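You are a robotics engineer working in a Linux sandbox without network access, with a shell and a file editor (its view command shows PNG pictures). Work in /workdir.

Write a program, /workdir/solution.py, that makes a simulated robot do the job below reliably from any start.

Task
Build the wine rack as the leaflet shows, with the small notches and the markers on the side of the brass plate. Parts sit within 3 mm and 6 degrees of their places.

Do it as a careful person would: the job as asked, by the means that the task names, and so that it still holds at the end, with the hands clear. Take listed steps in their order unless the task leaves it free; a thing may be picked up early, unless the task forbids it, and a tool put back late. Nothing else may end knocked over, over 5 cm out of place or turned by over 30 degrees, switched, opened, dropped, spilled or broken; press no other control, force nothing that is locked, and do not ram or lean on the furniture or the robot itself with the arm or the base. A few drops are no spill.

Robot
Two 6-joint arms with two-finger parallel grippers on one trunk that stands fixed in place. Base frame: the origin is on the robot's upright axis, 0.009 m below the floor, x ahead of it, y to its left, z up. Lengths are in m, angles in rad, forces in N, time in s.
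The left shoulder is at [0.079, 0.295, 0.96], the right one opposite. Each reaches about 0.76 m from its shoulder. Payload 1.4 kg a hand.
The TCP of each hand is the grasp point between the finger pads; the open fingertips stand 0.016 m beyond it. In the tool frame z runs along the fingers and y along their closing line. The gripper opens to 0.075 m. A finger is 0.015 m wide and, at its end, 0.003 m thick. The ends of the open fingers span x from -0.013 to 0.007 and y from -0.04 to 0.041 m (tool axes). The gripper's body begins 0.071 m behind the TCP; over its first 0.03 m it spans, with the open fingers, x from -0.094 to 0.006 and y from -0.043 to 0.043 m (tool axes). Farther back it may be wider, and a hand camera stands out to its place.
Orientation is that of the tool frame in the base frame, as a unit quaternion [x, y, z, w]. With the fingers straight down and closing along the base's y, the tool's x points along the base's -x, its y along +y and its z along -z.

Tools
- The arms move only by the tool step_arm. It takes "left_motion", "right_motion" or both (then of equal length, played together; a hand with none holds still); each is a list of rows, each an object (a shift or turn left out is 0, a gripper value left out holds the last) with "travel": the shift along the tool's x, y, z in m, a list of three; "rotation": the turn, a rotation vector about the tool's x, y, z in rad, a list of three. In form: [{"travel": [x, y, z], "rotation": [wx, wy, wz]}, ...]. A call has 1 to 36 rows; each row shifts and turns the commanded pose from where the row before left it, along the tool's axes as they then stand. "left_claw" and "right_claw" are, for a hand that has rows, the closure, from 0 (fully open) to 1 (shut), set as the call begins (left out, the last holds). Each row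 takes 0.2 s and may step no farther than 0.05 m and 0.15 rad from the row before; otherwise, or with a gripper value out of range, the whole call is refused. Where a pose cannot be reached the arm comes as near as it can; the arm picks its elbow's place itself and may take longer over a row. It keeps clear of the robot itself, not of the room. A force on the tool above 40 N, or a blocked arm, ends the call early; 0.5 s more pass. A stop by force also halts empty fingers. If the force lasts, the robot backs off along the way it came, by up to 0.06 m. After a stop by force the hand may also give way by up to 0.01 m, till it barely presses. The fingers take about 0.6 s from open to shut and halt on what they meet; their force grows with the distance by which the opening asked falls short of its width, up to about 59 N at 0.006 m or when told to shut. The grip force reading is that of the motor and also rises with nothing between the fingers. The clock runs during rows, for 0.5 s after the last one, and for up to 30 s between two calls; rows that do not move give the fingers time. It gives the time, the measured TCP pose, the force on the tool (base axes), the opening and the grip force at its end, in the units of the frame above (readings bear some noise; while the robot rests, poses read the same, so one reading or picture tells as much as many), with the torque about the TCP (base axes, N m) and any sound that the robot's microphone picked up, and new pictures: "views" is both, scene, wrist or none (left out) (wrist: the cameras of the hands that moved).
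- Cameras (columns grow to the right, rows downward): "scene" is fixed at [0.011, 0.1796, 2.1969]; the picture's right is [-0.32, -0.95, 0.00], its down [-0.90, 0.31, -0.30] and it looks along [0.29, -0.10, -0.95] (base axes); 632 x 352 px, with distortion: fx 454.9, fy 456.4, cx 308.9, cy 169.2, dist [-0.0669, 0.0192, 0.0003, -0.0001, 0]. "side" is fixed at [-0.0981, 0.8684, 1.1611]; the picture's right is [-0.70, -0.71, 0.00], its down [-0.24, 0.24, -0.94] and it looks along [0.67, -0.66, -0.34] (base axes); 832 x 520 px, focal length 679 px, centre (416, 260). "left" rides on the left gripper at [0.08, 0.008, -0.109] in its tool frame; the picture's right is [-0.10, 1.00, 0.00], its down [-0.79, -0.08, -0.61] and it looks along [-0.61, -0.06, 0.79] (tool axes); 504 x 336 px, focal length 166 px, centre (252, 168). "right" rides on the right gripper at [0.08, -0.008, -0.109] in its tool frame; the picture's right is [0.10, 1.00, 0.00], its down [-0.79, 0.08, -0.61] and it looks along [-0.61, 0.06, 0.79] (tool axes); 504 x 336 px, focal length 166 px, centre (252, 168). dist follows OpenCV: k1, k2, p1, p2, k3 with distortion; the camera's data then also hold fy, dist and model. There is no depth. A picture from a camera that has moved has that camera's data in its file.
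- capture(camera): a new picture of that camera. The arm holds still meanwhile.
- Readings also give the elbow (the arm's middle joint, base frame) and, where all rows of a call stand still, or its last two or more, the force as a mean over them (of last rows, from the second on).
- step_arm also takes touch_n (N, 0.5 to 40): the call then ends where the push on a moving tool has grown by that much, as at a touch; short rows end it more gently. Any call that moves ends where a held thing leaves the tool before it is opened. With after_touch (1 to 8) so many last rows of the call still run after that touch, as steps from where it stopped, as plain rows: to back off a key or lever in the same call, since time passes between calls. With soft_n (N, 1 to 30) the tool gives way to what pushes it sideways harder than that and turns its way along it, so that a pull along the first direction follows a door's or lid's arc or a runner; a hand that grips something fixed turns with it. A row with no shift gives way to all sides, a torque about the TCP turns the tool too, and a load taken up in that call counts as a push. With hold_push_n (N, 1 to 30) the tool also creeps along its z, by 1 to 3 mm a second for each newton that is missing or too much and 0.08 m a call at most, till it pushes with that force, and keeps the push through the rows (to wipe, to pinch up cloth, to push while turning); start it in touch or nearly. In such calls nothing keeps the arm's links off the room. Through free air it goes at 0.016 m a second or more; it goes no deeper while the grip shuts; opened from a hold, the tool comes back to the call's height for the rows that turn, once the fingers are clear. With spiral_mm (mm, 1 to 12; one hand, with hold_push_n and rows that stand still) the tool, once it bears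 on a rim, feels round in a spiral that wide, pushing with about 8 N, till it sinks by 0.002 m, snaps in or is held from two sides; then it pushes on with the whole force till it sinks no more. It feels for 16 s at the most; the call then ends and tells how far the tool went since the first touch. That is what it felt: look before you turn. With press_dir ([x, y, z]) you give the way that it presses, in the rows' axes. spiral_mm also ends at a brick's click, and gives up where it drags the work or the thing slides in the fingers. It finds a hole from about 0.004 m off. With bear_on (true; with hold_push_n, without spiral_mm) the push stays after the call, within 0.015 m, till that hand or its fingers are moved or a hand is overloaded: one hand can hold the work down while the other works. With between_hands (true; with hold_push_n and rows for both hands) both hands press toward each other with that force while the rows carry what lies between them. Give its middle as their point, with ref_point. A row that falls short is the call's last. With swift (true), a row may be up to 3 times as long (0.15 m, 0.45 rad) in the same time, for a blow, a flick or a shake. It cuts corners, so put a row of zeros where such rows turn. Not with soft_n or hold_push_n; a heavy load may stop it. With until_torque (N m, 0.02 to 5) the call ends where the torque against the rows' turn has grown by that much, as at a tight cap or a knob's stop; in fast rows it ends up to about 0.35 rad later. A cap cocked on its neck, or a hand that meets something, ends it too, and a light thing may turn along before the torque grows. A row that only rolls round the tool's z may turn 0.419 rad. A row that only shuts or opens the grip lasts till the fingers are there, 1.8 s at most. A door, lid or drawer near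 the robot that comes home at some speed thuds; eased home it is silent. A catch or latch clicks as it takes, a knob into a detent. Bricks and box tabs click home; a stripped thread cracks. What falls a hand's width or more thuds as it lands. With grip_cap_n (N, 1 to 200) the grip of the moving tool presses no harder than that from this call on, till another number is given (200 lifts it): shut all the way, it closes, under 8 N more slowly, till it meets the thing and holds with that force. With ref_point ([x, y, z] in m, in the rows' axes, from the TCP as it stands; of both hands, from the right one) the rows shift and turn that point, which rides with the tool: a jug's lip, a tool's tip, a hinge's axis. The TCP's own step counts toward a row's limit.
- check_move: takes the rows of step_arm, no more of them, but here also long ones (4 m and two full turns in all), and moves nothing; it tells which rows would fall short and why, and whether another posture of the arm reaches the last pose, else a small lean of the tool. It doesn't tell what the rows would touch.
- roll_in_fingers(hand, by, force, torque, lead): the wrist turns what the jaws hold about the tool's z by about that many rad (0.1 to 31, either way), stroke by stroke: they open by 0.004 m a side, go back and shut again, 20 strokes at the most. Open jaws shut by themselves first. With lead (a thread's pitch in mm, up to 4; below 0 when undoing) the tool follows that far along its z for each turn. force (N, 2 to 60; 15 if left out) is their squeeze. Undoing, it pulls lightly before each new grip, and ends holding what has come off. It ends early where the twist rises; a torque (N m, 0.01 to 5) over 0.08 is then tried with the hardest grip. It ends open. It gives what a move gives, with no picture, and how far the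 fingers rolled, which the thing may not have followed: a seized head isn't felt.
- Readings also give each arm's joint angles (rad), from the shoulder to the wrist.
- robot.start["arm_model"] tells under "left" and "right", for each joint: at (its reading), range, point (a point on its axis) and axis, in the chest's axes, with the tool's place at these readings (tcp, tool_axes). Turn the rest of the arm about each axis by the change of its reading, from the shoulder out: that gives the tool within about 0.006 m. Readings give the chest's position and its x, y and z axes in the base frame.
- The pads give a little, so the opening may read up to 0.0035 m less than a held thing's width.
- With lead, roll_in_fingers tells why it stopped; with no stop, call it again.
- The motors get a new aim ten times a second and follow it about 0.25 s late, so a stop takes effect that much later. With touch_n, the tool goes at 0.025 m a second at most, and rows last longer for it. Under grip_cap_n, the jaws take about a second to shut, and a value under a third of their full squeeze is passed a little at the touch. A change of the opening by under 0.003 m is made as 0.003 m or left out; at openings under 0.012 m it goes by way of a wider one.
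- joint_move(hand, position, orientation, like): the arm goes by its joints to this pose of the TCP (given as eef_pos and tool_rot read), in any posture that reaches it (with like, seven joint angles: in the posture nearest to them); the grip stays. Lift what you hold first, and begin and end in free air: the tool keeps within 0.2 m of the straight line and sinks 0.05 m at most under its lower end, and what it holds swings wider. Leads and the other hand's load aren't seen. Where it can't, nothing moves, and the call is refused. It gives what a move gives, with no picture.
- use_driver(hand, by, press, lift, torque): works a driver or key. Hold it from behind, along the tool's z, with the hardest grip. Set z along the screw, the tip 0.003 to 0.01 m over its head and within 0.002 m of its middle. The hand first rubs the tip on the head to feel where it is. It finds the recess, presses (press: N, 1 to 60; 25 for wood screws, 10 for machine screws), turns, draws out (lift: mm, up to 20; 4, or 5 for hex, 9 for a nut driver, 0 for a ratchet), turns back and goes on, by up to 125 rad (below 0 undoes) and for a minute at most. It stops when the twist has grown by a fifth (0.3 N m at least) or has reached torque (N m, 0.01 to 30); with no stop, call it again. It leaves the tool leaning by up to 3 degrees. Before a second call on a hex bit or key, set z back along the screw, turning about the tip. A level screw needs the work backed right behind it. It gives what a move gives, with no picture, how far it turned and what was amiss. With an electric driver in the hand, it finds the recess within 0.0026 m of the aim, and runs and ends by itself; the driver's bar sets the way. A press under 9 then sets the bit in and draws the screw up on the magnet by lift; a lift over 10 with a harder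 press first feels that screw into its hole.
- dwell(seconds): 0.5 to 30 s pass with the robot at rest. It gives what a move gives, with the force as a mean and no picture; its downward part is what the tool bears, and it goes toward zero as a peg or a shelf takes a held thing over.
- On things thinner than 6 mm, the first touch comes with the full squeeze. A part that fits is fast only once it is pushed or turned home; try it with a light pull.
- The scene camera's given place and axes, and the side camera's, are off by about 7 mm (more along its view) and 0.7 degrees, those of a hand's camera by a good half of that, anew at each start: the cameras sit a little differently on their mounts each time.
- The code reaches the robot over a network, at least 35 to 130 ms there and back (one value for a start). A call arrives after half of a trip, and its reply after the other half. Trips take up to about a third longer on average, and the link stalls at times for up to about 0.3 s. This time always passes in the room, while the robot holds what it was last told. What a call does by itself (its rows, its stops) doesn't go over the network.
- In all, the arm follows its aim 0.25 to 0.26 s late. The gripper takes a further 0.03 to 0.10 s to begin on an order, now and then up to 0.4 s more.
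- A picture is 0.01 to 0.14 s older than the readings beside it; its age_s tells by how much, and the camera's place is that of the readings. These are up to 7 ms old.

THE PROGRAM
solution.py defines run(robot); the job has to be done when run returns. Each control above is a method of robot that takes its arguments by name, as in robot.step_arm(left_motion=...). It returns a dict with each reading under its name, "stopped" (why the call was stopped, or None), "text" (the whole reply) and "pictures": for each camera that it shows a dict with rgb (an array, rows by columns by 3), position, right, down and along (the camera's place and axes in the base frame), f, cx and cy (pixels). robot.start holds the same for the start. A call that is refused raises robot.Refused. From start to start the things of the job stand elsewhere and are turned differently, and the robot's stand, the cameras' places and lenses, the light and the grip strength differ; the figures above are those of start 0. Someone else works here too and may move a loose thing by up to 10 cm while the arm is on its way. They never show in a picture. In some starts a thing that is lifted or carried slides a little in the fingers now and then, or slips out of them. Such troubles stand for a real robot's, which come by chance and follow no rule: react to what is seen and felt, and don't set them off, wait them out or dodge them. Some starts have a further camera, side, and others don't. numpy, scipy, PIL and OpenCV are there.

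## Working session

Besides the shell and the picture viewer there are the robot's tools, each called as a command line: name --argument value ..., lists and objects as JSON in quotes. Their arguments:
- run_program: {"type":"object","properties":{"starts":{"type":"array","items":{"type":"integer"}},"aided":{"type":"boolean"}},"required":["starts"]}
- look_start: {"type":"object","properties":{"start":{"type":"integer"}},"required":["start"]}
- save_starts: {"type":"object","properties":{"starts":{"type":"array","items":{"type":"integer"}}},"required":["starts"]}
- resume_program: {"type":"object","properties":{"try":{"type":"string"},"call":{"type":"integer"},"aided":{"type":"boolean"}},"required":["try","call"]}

Start 0 reads:
time_s: 0.0
left_eef_pos: [0.3295, 0.2193, 0.9676]
left_tool_rot: [0.002, 1.0, 0.005, -0.002]
left_contact_force: [0.0, 0.6, 0.3]
left_wrist_torque: [0.01, -0.05, 0.03]
left_width: 0.0749
left_finger_force: 0.2
left_joint angles: [0.258, 0.204, 0.0, 1.649, 1.295, 1.581, 0.255]
left_elbow: [0.1311, 0.2811, 1.2191]
right_eef_pos: [0.2804, -0.4354, 0.9657]
right_tool_rot: [0.006, 1.0, -0.003, -0.005]
right_contact_force: [-0.6, -0.8, 0.1]
right_wrist_torque: [0.02, -0.01, 0.0]
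right_width: 0.0749
right_finger_force: 0.1
right_joint angles: [-0.469, 0.103, 0.0, 1.775, 1.271, 1.58, -0.457]
right_elbow: [0.1019, -0.3211, 1.223]
chest position: [0.0001, -0.0001, 0.9602]
chest axes: [[1.0, 0.0002, 0.0], [-0.0002, 1.0, 0.0], [0.0, 0.0, 1.0]]
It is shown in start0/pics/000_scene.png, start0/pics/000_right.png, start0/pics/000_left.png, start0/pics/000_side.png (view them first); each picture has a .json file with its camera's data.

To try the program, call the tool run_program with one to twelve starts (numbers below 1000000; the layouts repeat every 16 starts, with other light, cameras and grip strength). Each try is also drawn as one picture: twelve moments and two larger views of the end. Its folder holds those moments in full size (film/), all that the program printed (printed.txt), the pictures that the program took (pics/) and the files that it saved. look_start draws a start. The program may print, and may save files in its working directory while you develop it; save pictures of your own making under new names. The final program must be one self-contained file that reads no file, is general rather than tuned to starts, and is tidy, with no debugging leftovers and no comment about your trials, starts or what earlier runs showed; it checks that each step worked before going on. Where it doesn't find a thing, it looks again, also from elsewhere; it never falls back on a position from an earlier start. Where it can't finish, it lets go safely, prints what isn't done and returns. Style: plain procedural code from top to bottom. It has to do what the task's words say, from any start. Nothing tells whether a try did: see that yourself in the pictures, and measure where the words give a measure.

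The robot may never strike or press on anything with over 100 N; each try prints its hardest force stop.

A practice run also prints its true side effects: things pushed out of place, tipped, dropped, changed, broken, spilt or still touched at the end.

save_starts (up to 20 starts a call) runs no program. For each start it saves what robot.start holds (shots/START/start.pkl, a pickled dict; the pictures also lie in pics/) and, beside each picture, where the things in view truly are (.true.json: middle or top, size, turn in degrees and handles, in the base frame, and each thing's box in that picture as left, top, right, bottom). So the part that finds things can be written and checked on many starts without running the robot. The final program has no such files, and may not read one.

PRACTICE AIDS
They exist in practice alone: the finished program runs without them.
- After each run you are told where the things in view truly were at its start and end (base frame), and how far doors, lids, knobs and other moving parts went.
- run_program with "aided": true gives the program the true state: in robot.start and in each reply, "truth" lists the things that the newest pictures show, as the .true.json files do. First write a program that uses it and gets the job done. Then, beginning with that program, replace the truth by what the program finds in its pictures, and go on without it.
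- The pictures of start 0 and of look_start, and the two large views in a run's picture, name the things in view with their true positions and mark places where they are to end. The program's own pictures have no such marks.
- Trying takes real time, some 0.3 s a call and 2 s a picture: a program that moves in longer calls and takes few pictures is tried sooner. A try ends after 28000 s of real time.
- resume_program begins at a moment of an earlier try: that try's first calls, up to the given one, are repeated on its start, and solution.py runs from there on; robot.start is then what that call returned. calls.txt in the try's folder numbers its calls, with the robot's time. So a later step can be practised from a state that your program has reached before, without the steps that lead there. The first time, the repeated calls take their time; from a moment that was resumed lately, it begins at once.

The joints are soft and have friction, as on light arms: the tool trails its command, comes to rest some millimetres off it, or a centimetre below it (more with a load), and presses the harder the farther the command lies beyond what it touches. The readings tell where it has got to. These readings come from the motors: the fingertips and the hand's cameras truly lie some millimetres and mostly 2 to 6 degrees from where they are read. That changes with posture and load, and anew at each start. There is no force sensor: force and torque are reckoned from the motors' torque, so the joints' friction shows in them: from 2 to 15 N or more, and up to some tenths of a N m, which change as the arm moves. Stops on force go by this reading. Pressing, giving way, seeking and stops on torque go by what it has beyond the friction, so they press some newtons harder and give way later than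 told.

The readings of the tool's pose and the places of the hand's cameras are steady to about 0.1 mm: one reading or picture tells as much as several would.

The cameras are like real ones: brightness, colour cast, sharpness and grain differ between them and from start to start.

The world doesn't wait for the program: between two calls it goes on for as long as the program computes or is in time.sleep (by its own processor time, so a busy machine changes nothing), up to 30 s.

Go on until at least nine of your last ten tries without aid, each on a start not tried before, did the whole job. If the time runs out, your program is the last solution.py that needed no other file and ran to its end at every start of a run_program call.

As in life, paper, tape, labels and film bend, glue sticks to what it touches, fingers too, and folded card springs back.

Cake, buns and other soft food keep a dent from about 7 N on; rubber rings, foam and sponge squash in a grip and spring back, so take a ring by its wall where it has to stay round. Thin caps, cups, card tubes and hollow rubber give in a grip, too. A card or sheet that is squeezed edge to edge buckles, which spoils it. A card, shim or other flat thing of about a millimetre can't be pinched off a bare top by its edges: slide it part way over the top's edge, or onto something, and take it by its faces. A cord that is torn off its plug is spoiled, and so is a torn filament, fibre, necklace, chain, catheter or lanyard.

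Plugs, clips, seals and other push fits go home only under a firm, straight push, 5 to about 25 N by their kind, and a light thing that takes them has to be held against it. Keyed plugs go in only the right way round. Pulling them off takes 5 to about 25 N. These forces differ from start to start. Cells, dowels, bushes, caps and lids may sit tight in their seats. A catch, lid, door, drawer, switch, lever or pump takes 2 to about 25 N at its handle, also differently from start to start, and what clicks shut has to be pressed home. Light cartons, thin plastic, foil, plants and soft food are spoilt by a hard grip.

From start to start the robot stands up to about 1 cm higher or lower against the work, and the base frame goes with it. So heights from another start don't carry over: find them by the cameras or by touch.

```bash
cd /workdir; ls -laR . | head -50; for f in start0/pics/*.json; do echo $f; cat $f; echo; done; nproc; python3 -c "import numpy, scipy, cv2; print(numpy.__version__, scipy.__version__, cv2.__version__)"
```

```text
.:
total 16
drwxr-xr-x  4 agent agent 4096 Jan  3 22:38 .
drwxr-xr-x 22 root  root  4096 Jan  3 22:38 ..
drwxr-xr-x  2 agent agent 4096 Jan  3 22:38 pics
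drwxr-xr-x  3 agent agent 4096 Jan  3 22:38 start0

./pics:
total 8
drwxr-xr-x 2 agent agent 4096 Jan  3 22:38 .
drwxr-xr-x 4 agent agent 4096 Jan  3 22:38 ..

./start0:
total 12
drwxr-xr-x 3 agent agent 4096 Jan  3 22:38 .
drwxr-xr-x 4 agent agent 4096 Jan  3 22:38 ..
drwxr-xr-x 2 agent agent 4096 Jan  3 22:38 pics

./start0/pics:
total 1484
drwxr-xr-x 2 agent agent   4096 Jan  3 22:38 .
drwxr-xr-x 3 agent agent   4096 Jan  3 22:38 ..
-rw-r--r-- 1 agent agent    196 Jan  1  1970 000_left.json
-rw-r--r-- 1 agent agent 254849 Jan  1  1970 000_left.png
-rw-r--r-- 1 agent agent    198 Jan  1  1970 000_right.json
-rw-r--r-- 1 agent agent 240542 Jan  1  1970 000_right.png
-rw-r--r-- 1 agent agent    277 Jan  1  1970 000_scene.json
-rw-r--r-- 1 agent agent 359052 Jan  1  1970 000_scene.png
-rw-r--r-- 1 agent agent    200 Jan  1  1970 000_side.json
-rw-r--r-- 1 agent agent 634583 Jan  1  1970 000_side.png
start0/pics/000_left.json
{"position": [0.2494, 0.2251, 1.078], "right": [0.1006, 0.9949, 0.0101], "down": [0.7899, -0.086, 0.6072], "along": [0.605, -0.0532, -0.7945], "f": 165.7, "cx": 252.0, "cy": 168.0, "age_s": 0.037}
start0/pics/000_right.json
{"position": [0.2024, -0.4401, 1.076], "right": [-0.0848, 0.9964, -0.0044], "down": [0.7951, 0.0703, 0.6024], "along": [0.6005, 0.0476, -0.7982], "f": 165.7, "cx": 252.0, "cy": 168.0, "age_s": 0.04}
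start0/pics/000_scene.json
{"position": [0.011, 0.1796, 2.1969], "right": [-0.3246, -0.9459, 0.0], "down": [-0.9016, 0.3094, -0.3023], "along": [0.2859, -0.0981, -0.9532], "f": 454.9, "cx": 308.9, "cy": 169.2, "fy": 456.4, "dist": [-0.0669, 0.0192, 0.0003, -0.0001, 0], "model": "radial", "age_s": 0.019}
start0/pics/000_side.json
{"position": [-0.0981, 0.8684, 1.1611], "right": [-0.7023, -0.7119, 0.0], "down": [-0.2446, 0.2413, -0.9391], "along": [0.6685, -0.6596, -0.3436], "f": 678.7, "cx": 416.0, "cy": 260.0, "age_s": 0.041}
2
2.3.5 1.16.1 4.12.0
```

View /workdir/start0/pics/000_scene.png

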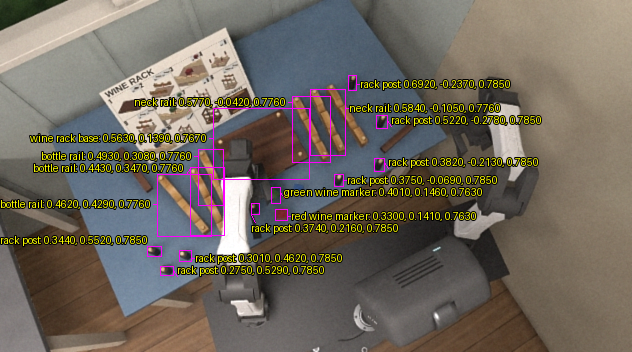

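View /workdir/start0/pics/000_right.png

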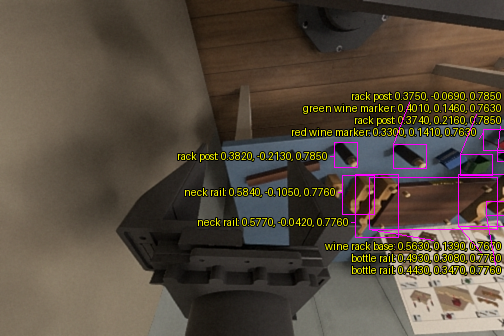

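View /workdir/start0/pics/000_left.png

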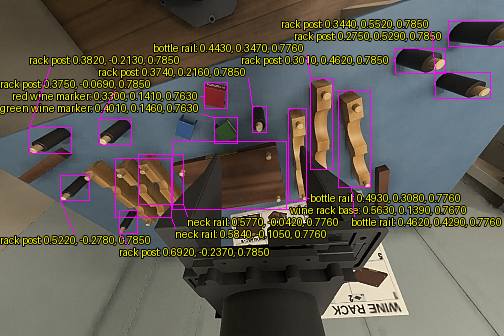

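View /workdir/start0/pics/000_side.png

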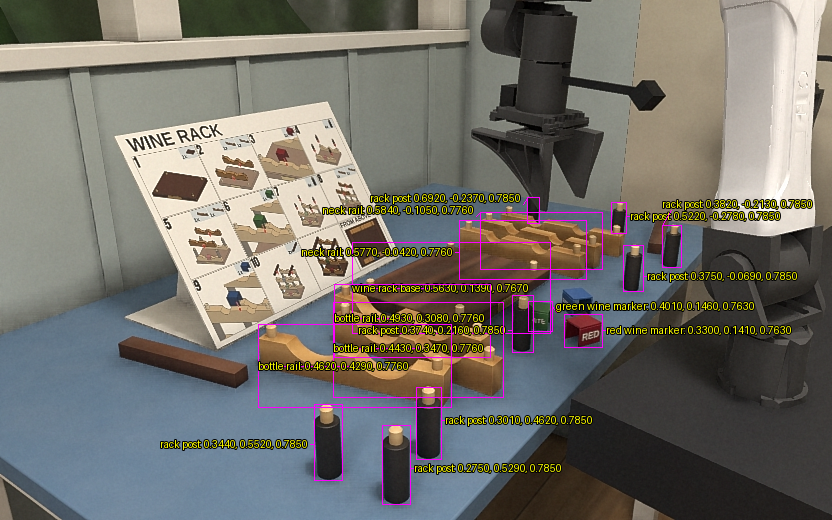

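save_starts --starts '[0,1,2,3,4,5,6,7,8,9,10,11,12,13,14,15]'

```text
shots/0: start.pkl, pics/000_scene.true.json, pics/000_right.true.json, pics/000_left.true.json, pics/000_side.true.json
shots/1: start.pkl, pics/000_scene.true.json, pics/000_right.true.json, pics/000_left.true.json, pics/000_side.true.json
shots/2: start.pkl, pics/000_scene.true.json, pics/000_right.true.json, pics/000_left.true.json, pics/000_side.true.json
shots/3: start.pkl, pics/000_scene.true.json, pics/000_right.true.json, pics/000_left.true.json, pics/000_side.true.json
shots/4: start.pkl, pics/000_scene.true.json, pics/000_right.true.json, pics/000_left.true.json, pics/000_side.true.json
shots/5: start.pkl, pics/000_scene.true.json, pics/000_right.true.json, pics/000_left.true.json, pics/000_side.true.json
shots/6: start.pkl, pics/000_scene.true.json, pics/000_right.true.json, pics/000_left.true.json, pics/000_side.true.json
shots/7: start.pkl, pics/000_scene.true.json, pics/000_right.true.json, pics/000_left.true.json, pics/000_side.true.json
shots/8: start.pkl, pics/000_scene.true.json, pics/000_right.true.json, pics/000_left.true.json, pics/000_side.true.json
shots/9: start.pkl, pics/000_scene.true.json, pics/000_right.true.json, pics/000_left.true.json, pics/000_side.true.json
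shots/10: start.pkl, pics/000_scene.true.json, pics/000_right.true.json, pics/000_left.true.json, pics/000_side.true.json
shots/11: start.pkl, pics/000_scene.true.json, pics/000_right.true.json, pics/000_left.true.json, pics/000_side.true.json
shots/12: start.pkl, pics/000_scene.true.json, pics/000_right.true.json, pics/000_left.true.json, pics/000_side.true.json
shots/13: start.pkl, pics/000_scene.true.json, pics/000_right.true.json, pics/000_left.true.json, pics/000_side.true.json
shots/14: start.pkl, pics/000_scene.true.json, pics/000_right.true.json, pics/000_left.true.json, pics/000_side.true.json
shots/15: start.pkl, pics/000_scene.true.json, pics/000_right.true.json, pics/000_left.true.json, pics/000_side.true.json
```

```bash
cd /workdir; ls -la shots/0 shots/0/pics; cat shots/0/pics/000_scene.true.json; echo; python3 -c "
import pickle
d=pickle.load(open('shots/0/start.pkl','rb'))
for k,v in d.items():
    if k=='pictures':
        for c,p in v.items(): print(c,{a:(b if a!='rgb' else b.shape) for a,b in p.items()})
    else: print(k,v)
"
```

```text
shots/0:
total 2932
drwxr-xr-x  3 agent agent    4096 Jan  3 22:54 .
drwxr-xr-x 18 agent agent    4096 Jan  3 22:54 ..
drwxr-xr-x  2 agent agent    4096 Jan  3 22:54 pics
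-rw-r--r--  1 agent agent 2986575 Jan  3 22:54 start.pkl

shots/0/pics:
total 1480
drwxr-xr-x 2 agent agent   4096 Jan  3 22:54 .
drwxr-xr-x 3 agent agent   4096 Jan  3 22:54 ..
-rw-r--r-- 1 agent agent    196 Jan  1  1970 000_left.json
-rw-r--r-- 1 agent agent 238989 Jan  1  1970 000_left.png
-rw-r--r-- 1 agent agent   2766 Jan  1  1970 000_left.true.json
-rw-r--r-- 1 agent agent    198 Jan  1  1970 000_right.json
-rw-r--r-- 1 agent agent 234272 Jan  1  1970 000_right.png
-rw-r--r-- 1 agent agent   2606 Jan  1  1970 000_right.true.json
-rw-r--r-- 1 agent agent    277 Jan  1  1970 000_scene.json
-rw-r--r-- 1 agent agent 349896 Jan  1  1970 000_scene.png
-rw-r--r-- 1 agent agent   2776 Jan  1  1970 000_scene.true.json
-rw-r--r-- 1 agent agent    200 Jan  1  1970 000_side.json
-rw-r--r-- 1 agent agent 641128 Jan  1  1970 000_side.png
-rw-r--r-- 1 agent agent   2780 Jan  1  1970 000_side.true.json
{"time_s": 0.0, "things": [{"name": "wine rack base", "centre": [0.563, 0.139, 0.767], "size": [0.26, 0.2, 0.036], "yaw": -81.0, "tilt": 0, "foot_top_z": [0.749, 0.785], "box": [213, 108, 309, 179]}, {"name": "bottle rail", "centre": [0.493, 0.308, 0.776], "size": [0.24, 0.024, 0.054], "yaw": 9.0, "tilt": 0, "foot_top_z": [0.749, 0.803], "box": [198, 149, 223, 205]}, {"name": "neck rail", "centre": [0.577, -0.042, 0.776], "size": [0.24, 0.024, 0.054], "yaw": 6.0, "tilt": 0, "foot_top_z": [0.749, 0.803], "box": [292, 96, 330, 162]}, {"name": "red wine marker", "centre": [0.33, 0.141, 0.763], "size": [0.036, 0.031, 0.029], "yaw": -107.0, "tilt": 0, "foot_top_z": [0.749, 0.778], "box": [275, 209, 287, 220]}, {"name": "rack post", "centre": [0.374, 0.216, 0.785], "size": [0.024, 0.024, 0.072], "yaw": -124.0, "tilt": 0, "foot_top_z": [0.749, 0.821], "box": [251, 203, 259, 214]}, {"name":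 "rack post", "centre": [0.275, 0.529, 0.785], "size": [0.024, 0.024, 0.072], "yaw": 115.0, "tilt": 0, "foot_top_z": [0.749, 0.821], "box": [160, 266, 173, 275]}, {"name": "rack post", "centre": [0.344, 0.552, 0.785], "size": [0.024, 0.024, 0.072], "yaw": -137.0, "tilt": 0, "foot_top_z": [0.749, 0.821], "box": [147, 246, 161, 256]}, {"name": "rack post", "centre": [0.301, 0.462, 0.785], "size": [0.024, 0.024, 0.072], "yaw": 34.0, "tilt": 0, "foot_top_z": [0.749, 0.821], "box": [179, 250, 191, 261]}, {"name": "bottle rail", "centre": [0.443, 0.347, 0.776], "size": [0.24, 0.024, 0.054], "yaw": 10.0, "tilt": 0, "foot_top_z": [0.749, 0.803], "box": [190, 167, 224, 235]}, {"name": "neck rail", "centre": [0.584, -0.105, 0.776], "size": [0.24, 0.024, 0.054], "yaw": 4.0, "tilt": 0, "foot_top_z": [0.749, 0.803], "box": [310, 89, 345, 155]}, {"name": "green wine marker", "centre": [0.401, 0.146, 0.763], "size": [0.036, 0.031, 0.029], "yaw": -153.0, "tilt": 0, "foot_top_z": [0.749, 0.778], "box": [271, 187, 280, 203]}, {"name": "rack post", "centre": [0.375, -0.069, 0.785], "size": [0.024, 0.024, 0.072], "yaw": -14.0, "tilt": 0, "foot_top_z": [0.749, 0.821], "box": [334, 174, 343, 186]}, {"name": "rack post", "centre": [0.522, -0.278, 0.785], "size": [0.024, 0.024, 0.072], "yaw": -45.0, "tilt": 0, "foot_top_z": [0.749, 0.821], "box": [376, 115, 387, 128]}, {"name": "rack post", "centre": [0.382, -0.213, 0.785], "size": [0.024, 0.024, 0.072], "yaw": 139.0, "tilt": 0, "foot_top_z": [0.749, 0.821], "box": [374, 158, 384, 171]}, {"name": "rack post", "centre": [0.692, -0.237, 0.785], "size": [0.024, 0.024, 0.072], "yaw": -66.0, "tilt": 0, "foot_top_z": [0.749, 0.821], "box": [348, 75, 356, 90]}, {"name": "bottle rail", "centre": [0.462, 0.429, 0.776], "size": [0.24, 0.024, 0.054], "yaw":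 24.0, "tilt": 0, "foot_top_z": [0.749, 0.803], "box": [157, 174, 211, 236]}]}
stopped None
text time_s: 0.0
left_eef_pos: [0.3295, 0.2193, 0.9676]
left_tool_rot: [0.002, 1.0, 0.005, -0.002]
left_contact_force: [0.0, 0.6, 0.3]
left_wrist_torque: [0.01, -0.05, 0.03]
left_width: 0.0749
left_finger_force: 0.2
left_joint angles: [0.258, 0.204, 0.0, 1.649, 1.295, 1.581, 0.255]
left_elbow: [0.1311, 0.2811, 1.2191]
right_eef_pos: [0.2804, -0.4354, 0.9657]
right_tool_rot: [0.006, 1.0, -0.003, -0.005]
right_contact_force: [-0.6, -0.8, 0.1]
right_wrist_torque: [0.02, -0.01, 0.0]
right_width: 0.0749
right_finger_force: 0.1
right_joint angles: [-0.469, 0.103, 0.0, 1.775, 1.271, 1.58, -0.457]
right_elbow: [0.1019, -0.3211, 1.223]
chest position: [0.0001, -0.0001, 0.9602]
chest axes: [[1.0, 0.0002, 0.0], [-0.0002, 1.0, 0.0], [0.0, 0.0, 1.0]]
time_s 0.0
left_eef_pos [0.3295, 0.2193, 0.9676]
left_tool_rot [0.002, 1.0, 0.005, -0.002]
left_contact_force [0.0, 0.6, 0.3]
left_wrist_torque [0.01, -0.05, 0.03]
left_width 0.0749
left_finger_force 0.2
left_joint angles [0.258, 0.204, 0.0, 1.649, 1.295, 1.581, 0.255]
left_elbow [0.1311, 0.2811, 1.2191]
right_eef_pos [0.2804, -0.4354, 0.9657]
right_tool_rot [0.006, 1.0, -0.003, -0.005]
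right_contact_force [-0.6, -0.8, 0.1]
right_wrist_torque [0.02, -0.01, 0.0]
right_width 0.0749
right_finger_force 0.1
right_joint angles [-0.469, 0.103, 0.0, 1.775, 1.271, 1.58, -0.457]
right_elbow [0.1019, -0.3211, 1.223]
chest position [0.0001, -0.0001, 0.9602]
chest axes [[1.0, 0.0002, 0.0], [-0.0002, 1.0, 0.0], [0.0, 0.0, 1.0]]
scene {'position': array([0.011 , 0.1796, 2.1969]), 'right': array([-0.3246, -0.9459,  0.    ]), 'down': array([-0.9016,  0.3094, -0.3023]), 'along': array([ 0.2859, -0.0981, -0.9532]), 'f': 454.9, 'cx': 308.9, 'cy': 169.2, 'fy': 456.4, 'dist': array([-0.0669,  0.0192,  0.0003, -0.0001,  0.    ]), 'model': 'radial', 'age_s': 0.019, 'rgb': (352, 632, 3)}
right {'position': array([ 0.2024, -0.4401,  1.076 ]), 'right': array([-0.0848,  0.9964, -0.0044]), 'down': array([0.7951, 0.0703, 0.6024]), 'along': array([ 0.6005,  0.0476, -0.7982]), 'f': 165.7, 'cx': 252.0, 'cy': 168.0, 'age_s': 0.04, 'rgb': (336, 504, 3)}
left {'position': array([0.2494, 0.2251, 1.078 ]), 'right': array([0.1006, 0.9949, 0.0101]), 'down': array([ 0.7899, -0.086 ,  0.6072]), 'along': array([ 0.605 , -0.0532, -0.7945]), 'f': 165.7, 'cx': 252.0, 'cy': 168.0, 'age_s': 0.037, 'rgb': (336, 504, 3)}
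side {'position': array([-0.0981,  0.8684,  1.1611]), 'right': array([-0.7023, -0.7119,  0.    ]), 'down': array([-0.2446,  0.2413, -0.9391]), 'along': array([ 0.6685, -0.6596, -0.3436]), 'f': 678.7, 'cx': 416.0, 'cy': 260.0, 'age_s': 0.041, 'rgb': (520, 832, 3)}
arm_model {'left': {'at': [0.25744, 0.20385, 0.0, 1.64951, 1.29486, 1.5804, 0.25429], 'range': [[-2.58309, 3.01942], [-1.53589, 2.05949], [0.0, 0.0], [0.03491, 3.05433], [-1.53589, 1.53589], [0.03491, 3.10669], [-2.05949, 2.05949]], 'point': [[0.06, 0.3, -0.0409], [0.0793, 0.2949, 0.0], [0.0793, 0.2949, 0.0], [0.131, 0.2813, 0.2585], [0.3747, 0.2171, 0.2479], [0.4125, 0.2072, 0.1736], [0.3741, 0.2177, 0.1386]], 'axis': [[0.0, 0.0, -1.0], [0.2546, 0.967, 0.0], [0.0, 0.0, 0.0], [0.2546, 0.967, 0.0], [0.2546, 0.967, 0.0], [0.967, -0.2546, -0.0066], [0.0039, -0.011, 0.9999]], 'slides': [False, False, False, False, False, False, False], 'tcp': [0.3296, 0.2192, 0.0077], 'tool_axes': [[-1.0, 0.0032, 0.0039], [0.0033, 0.9999, 0.011], [-0.0039, 0.011, -0.9999]]}, 'right': {'at': [-0.46967, 0.10385, 0.0, 1.775, 1.2699, 1.58005, -0.45675], 'range': [[-2.58309, 3.01942], [-1.53589, 2.05949], [0.0, 0.0], [0.03491, 3.05433], [-1.53589, 1.53589], [0.03491, 3.10669], [-2.05949, 2.05949]], 'point': [[0.06, -0.3, -0.0409], [0.0778, -0.309, 0.0], [0.0778, -0.309, 0.0], [0.1022, -0.3214, 0.2626], [0.3266, -0.4353, 0.2455], [0.3614, -0.453, 0.1712], [0.3258, -0.4353, 0.1362]], 'axis': [[0.0, 0.0, 1.0], [0.4526, 0.8917, 0.0], [0.0, 0.0, 0.0], [0.4526, 0.8917, 0.0], [0.4526, 0.8917, 0.0], [-0.8917, 0.4526, 0.0071], [-0.0105, -0.0051, -0.9999]], 'slides': [False, False, False, False, False, False, False], 'tcp': [0.2804, -0.4354, 0.0057], 'tool_axes': [[-0.9999, 0.0128, 0.0105], [0.0128, 0.9999, -0.0052], [-0.0105, -0.0051, -0.9999]]}}
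```

```bash
cd /workdir; mkdir -p v; python3 -c "
import cv2, numpy as np
ims=[cv2.imread(f'shots/{i}/pics/000_scene.png') for i in range(16)]
print([i.shape for i in ims])
for k in range(2):
    rows=[np.hstack([cv2.resize(ims[k*8+r*2+c],(632,352)) for c in range(2)]) for r in range(4)]
    cv2.imwrite(f'v/scenes{k}.png',np.vstack(rows))
im=cv2.imread('shots/0/pics/000_side.png')
src=np.float32([[115,136],[330,101],[410,262],[219,348]])
H=cv2.getPerspectiveTransform(src,np.float32([[0,0],[1400,0],[1400,1000],[0,1000]]))
cv2.imwrite('v/leaf.png',cv2.warpPerspective(im,H,(1400,1000),flags=cv2.INTER_CUBIC))
"
```

```text
[(352, 632, 3), (352, 632, 3), (352, 632, 3), (352, 632, 3), (352, 632, 3), (352, 632, 3), (352, 632, 3), (352, 632, 3), (352, 632, 3), (352, 632, 3), (352, 632, 3), (352, 632, 3), (352, 632, 3), (352, 632, 3), (352, 632, 3), (352, 632, 3)]
```

View /workdir/v/scenes0.png

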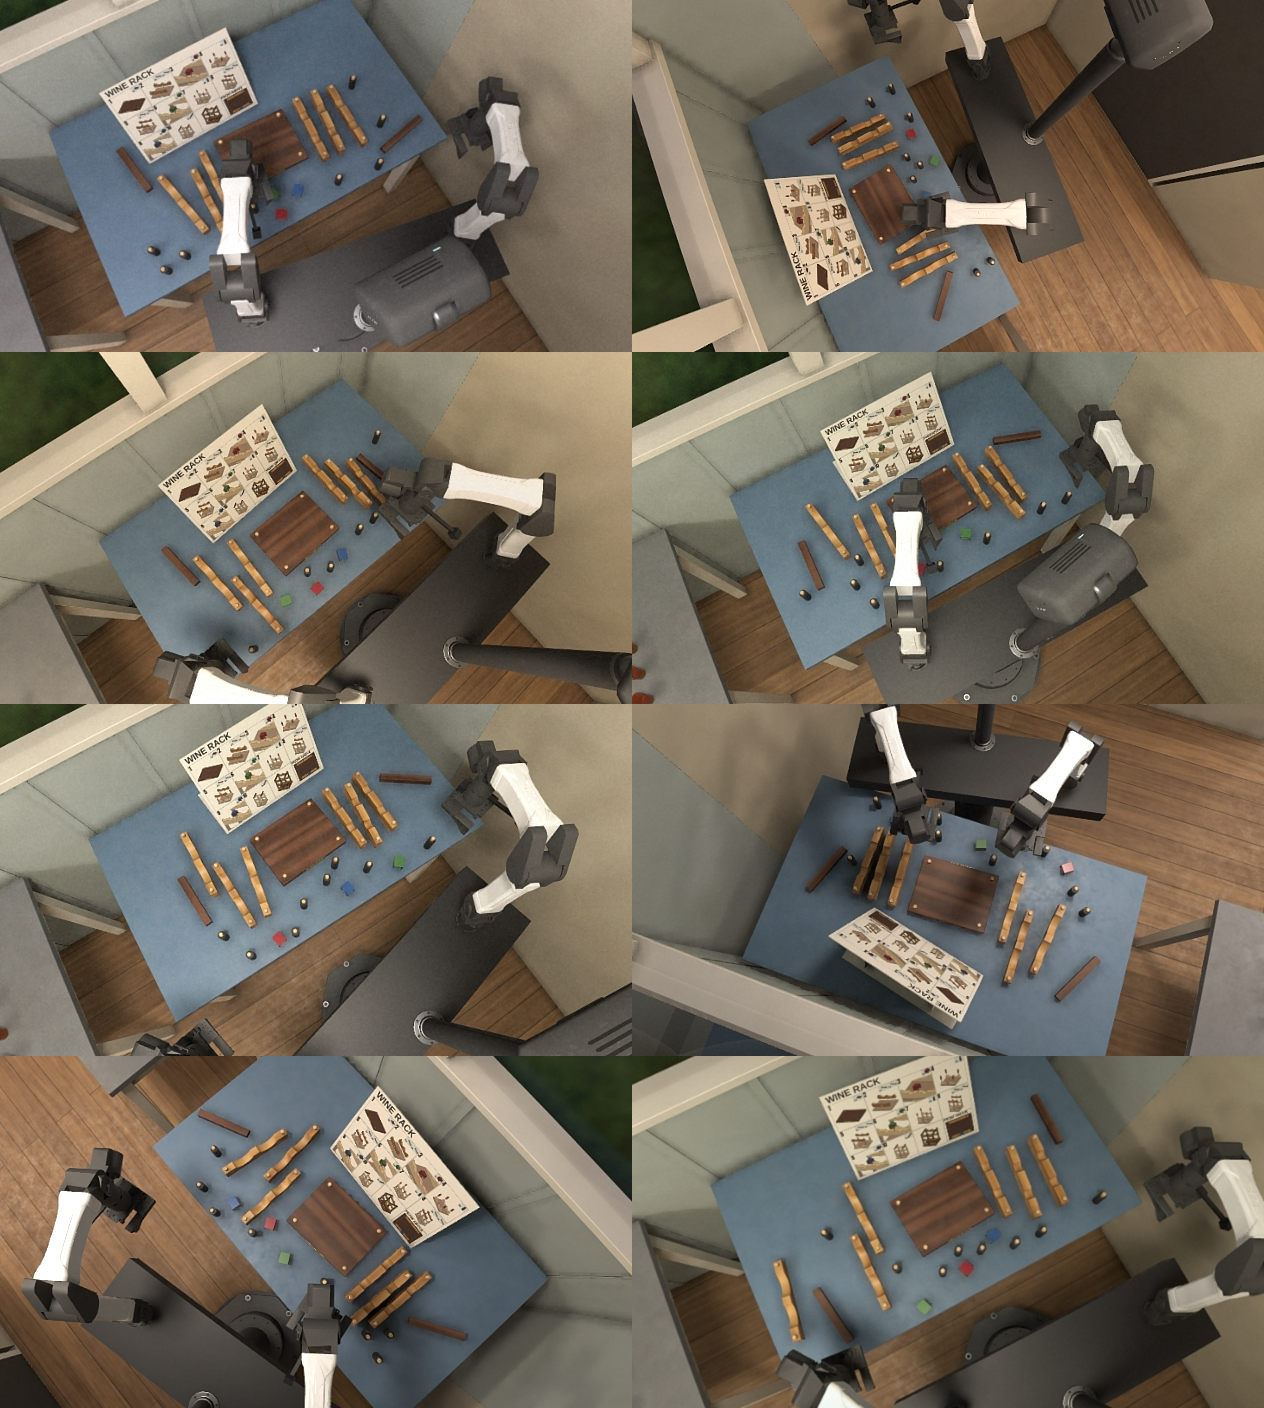

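View /workdir/v/scenes1.png

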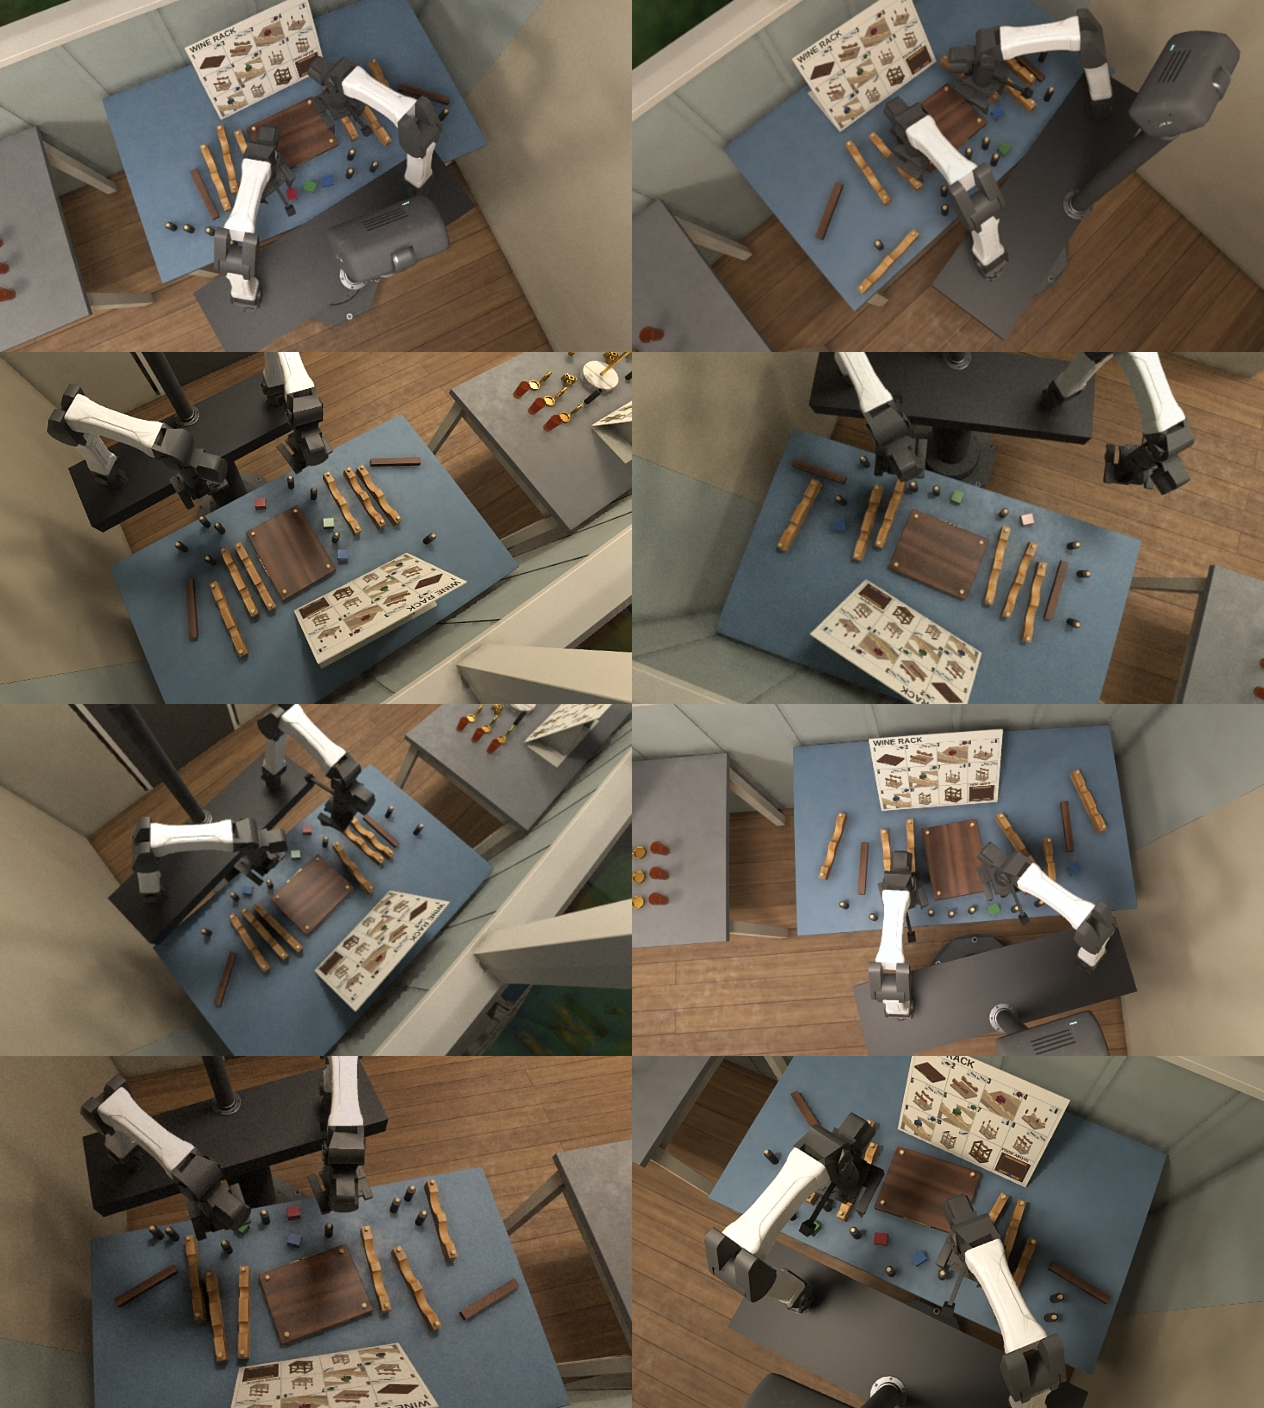

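View /workdir/v/leaf.png

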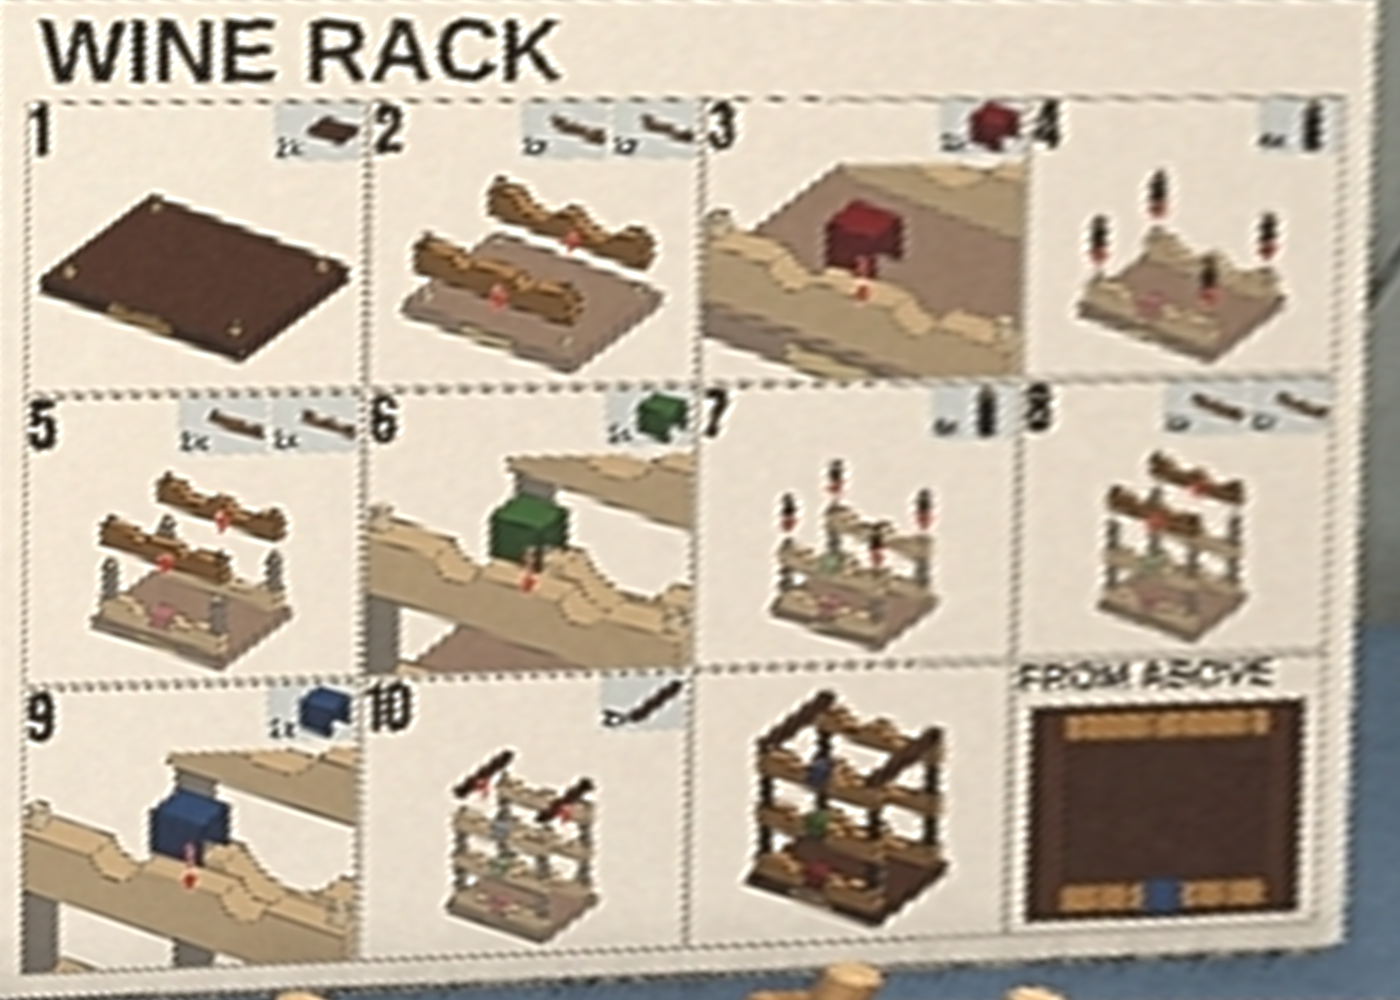

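```bash
cd /workdir; cat > lay.py <<'E'
import json,pickle,numpy as np
def truth(i):
    T={}
    for c in ['scene','left','right','side']:
        try: d=json.load(open(f'shots/{i}/pics/000_{c}.true.json'))
        except: continue
        for t in d['things']: T[(t['name'],tuple(t.get('centre',t.get('top'))))]=t
    return sorted(T.values(),key=lambda t:t['name'])
if __name__=='__main__':
  names={}
  for i in range(16):
    T=truth(i); d=pickle.load(open(f'shots/{i}/start.pkl','rb'))
    print(i,len(T),d['left_eef_pos'],d['right_eef_pos'],d['pictures']['scene']['position'],d['pictures']['scene']['f'],list(d['pictures']))
    for t in T:
        names[t['name']]=t
        if 'base' in t['name']: print('   ',t['centre'],t['yaw'],t['foot_top_z'])
  for n,t in names.items(): print(t)
E
python3 lay.py
```

```text
0 16 [0.3295, 0.2193, 0.9676] [0.2804, -0.4354, 0.9657] [0.011  0.1796 2.1969] 454.9 ['scene', 'right', 'left', 'side']
    [0.563, 0.139, 0.767] -81.0 [0.749, 0.785]
1 16 [0.3504, 0.1823, 0.9534] [0.3377, -0.5075, 0.9549] [0.3977 0.2003 1.9031] 283.4 ['scene', 'right', 'left', 'side']
    [0.582, 0.066, 0.751] -76.0 [0.733, 0.769]
2 16 [0.3209, 0.527, 0.9576] [0.3105, -0.1161, 0.996] [0.2841 0.2876 1.8679] 322.3 ['scene', 'right', 'left', 'side']
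    [0.583, 0.103, 0.754] -89.0 [0.736, 0.772]
3 16 [0.2928, 0.1566, 1.0112] [0.2849, -0.4225, 0.9562] [-0.0751  0.28    2.2132] 454.9 ['scene', 'right', 'left', 'side']
    [0.521, 0.021, 0.756] -84.0 [0.738, 0.774]
4 16 [0.2852, 0.4294, 0.9666] [0.2366, -0.4913, 0.9655] [0.2563 0.154  1.9188] 368.3 ['scene', 'right', 'left', 'side']
    [0.617, -0.156, 0.765] -99.0 [0.747, 0.783]
5 16 [0.3073, 0.1345, 1.0208] [0.2976, -0.1502, 0.9665] [0.8046 0.0254 2.2356] 454.9 ['scene', 'right', 'left', 'side']
    [0.477, -0.022, 0.765] -98.0 [0.747, 0.783]
6 16 [0.2595, 0.4618, 0.9807] [0.311, -0.1135, 0.9945] [ 0.4479 -0.028   1.996 ] 391.6 ['scene', 'right', 'left', 'side']
    [0.606, -0.012, 0.752] -99.0 [0.734, 0.77]
7 16 [0.2437, 0.4856, 0.9678] [0.2759, -0.4382, 0.9664] [0.2882 0.2293 1.968 ] 406.8 ['scene', 'right', 'left', 'side']
    [0.603, 0.077, 0.768] -84.0 [0.75, 0.786]
8 16 [0.2623, 0.0654, 0.9636] [0.3353, -0.2057, 0.9614] [-0.0097  0.1496  2.2435] 454.9 ['scene', 'right', 'left', 'side']
    [0.452, -0.089, 0.759] -95.0 [0.741, 0.777]
9 16 [0.3446, 0.1902, 0.9566] [0.3214, -0.0773, 0.9567] [0.0942 0.5123 2.1443] 454.9 ['scene', 'right', 'left', 'side']
    [0.456, 0.001, 0.754] -101.0 [0.736, 0.772]
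10 16 [0.3215, 0.2284, 0.9664] [0.2654, -0.0664, 0.9665] [ 0.7815 -0.025   1.85  ] 332.9 ['scene', 'right', 'left', 'side']
    [0.536, 0.069, 0.764] -2.0 [0.746, 0.782]
11 16 [0.2519, 0.4774, 0.9623] [0.3114, -0.1124, 0.9652] [0.621  0.0414 1.9328] 376.8 ['scene', 'right', 'left', 'side']
    [0.558, 0.018, 0.763] -105.0 [0.745, 0.781]
12 16 [0.348, 0.2892, 0.9553] [0.2693, -0.0072, 0.9581] [ 0.6385 -0.1421  1.8654] 299.5 ['scene', 'right', 'left', 'side']
    [0.451, 0.079, 0.755] -95.0 [0.737, 0.773]
13 16 [0.3398, 0.2004, 0.9523] [0.32, -0.0905, 0.9521] [0.1965 0.1429 2.3262] 454.9 ['scene', 'right', 'left', 'side']
    [0.495, 0.008, 0.749] -4.0 [0.731, 0.767]
14 16 [0.3481, 0.1839, 0.9629] [0.3194, -0.088, 0.9626] [ 0.7982 -0.0094  1.903 ] 430.1 ['scene', 'right', 'left', 'side']
    [0.554, 0.073, 0.76] -89.0 [0.742, 0.778]
15 16 [0.2953, 0.2621, 1.0161] [0.2681, -0.0361, 0.9643] [ 0.131  -0.041   1.9539] 434.9 ['scene', 'right', 'left', 'side']
    [0.484, 0.152, 0.762] -83.0 [0.744, 0.78]
{'name': 'bottle rail', 'centre': [0.422, 0.442, 0.771], 'size': [0.24, 0.024, 0.054], 'yaw': -1.0, 'tilt': 0, 'foot_top_z': [0.744, 0.798], 'box': [216, 320, 398, 388]}
{'name': 'green wine marker', 'centre': [0.243, 0.399, 0.758], 'size': [0.036, 0.031, 0.029], 'yaw': -16.0, 'tilt': 0, 'foot_top_z': [0.744, 0.773], 'box': [434, 341, 467, 378]}
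{'name': 'neck rail', 'centre': [0.445, -0.117, 0.771], 'size': [0.24, 0.024, 0.054], 'yaw': 6.0, 'tilt': 0, 'foot_top_z': [0.744, 0.798], 'box': [345, 190, 463, 222]}
{'name': 'rack post', 'centre': [0.299, -0.3, 0.78], 'size': [0.024, 0.024, 0.072], 'yaw': 57.0, 'tilt': 0, 'foot_top_z': [0.744, 0.816], 'box': [482, 163, 494, 194]}
{'name': 'red wine marker', 'centre': [0.297, 0.208, 0.758], 'size': [0.036, 0.031, 0.029], 'yaw': 110.0, 'tilt': 0, 'foot_top_z': [0.744, 0.773], 'box': [428, 276, 451, 303]}
{'name': 'wine rack base', 'centre': [0.484, 0.152, 0.762], 'size': [0.26, 0.2, 0.036], 'yaw': -83.0, 'tilt': 0, 'foot_top_z': [0.744, 0.78], 'box': [256, 225, 408, 309]}
```

look_start --start 10

```text
time_s: 0.0
left_eef_pos: [0.3215, 0.2284, 0.9664]
left_tool_rot: [0.003, 1.0, -0.001, -0.002]
left_contact_force: [-0.2, 0.1, 0.3]
left_wrist_torque: [0.01, -0.01, 0.01]
left_width: 0.0751
left_finger_force: 0.1
left_joint angles: [0.23, 0.162, 0.0, 1.703, 1.279, 1.569, 0.225]
left_elbow: [0.121, 0.2861, 1.2209]
right_eef_pos: [0.2654, -0.0664, 0.9665]
right_tool_rot: [-0.006, 1.0, -0.005, 0.004]
right_contact_force: [0.1, -0.3, -0.2]
right_wrist_torque: [0.02, -0.02, 0.03]
right_width: 0.0751
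right_finger_force: 0.0
right_joint angles: [0.759, 0.271, 0.0, 1.571, 1.304, 1.583, 0.747]
right_elbow: [0.1262, -0.238, 1.2139]
chest position: [0.0001, -0.0, 0.96]
chest axes: [[1.0, 0.0, 0.0], [0.0, 1.0, 0.0], [0.0, 0.0, 1.0]]
pictures: runs/002_start10/pics/000_scene.png, runs/002_start10/pics/000_right.png, runs/002_start10/pics/000_left.png, runs/002_start10/pics/000_side.png
```

View /workdir/runs/002_start10/pics/000_side.png

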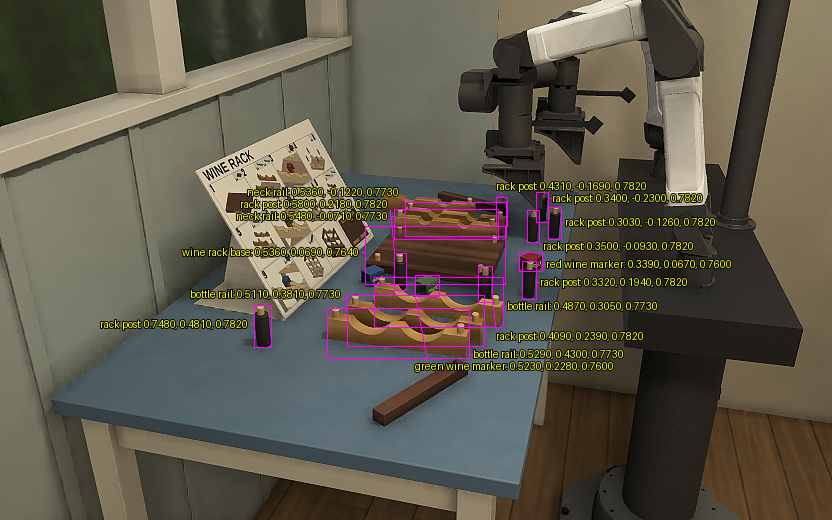

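```bash
cd /workdir; python3 -c "
import cv2, numpy as np
ims=[cv2.imread(f'shots/{i}/pics/000_left.png') for i in [0,1,3,5,8,9,10,12,13,14,15,11]]
rows=[np.hstack(ims[r*3:r*3+3]) for r in range(4)]
cv2.imwrite('v/lefts.png',np.vstack(rows))
ims=[cv2.imread(f'shots/{i}/pics/000_side.png') for i in [1,2,3,4,5,13]]
rows=[np.hstack(ims[r*2:r*2+2]) for r in range(3)]
cv2.imwrite('v/sides.png',np.vstack(rows))
"
```

```text
(no output)
```

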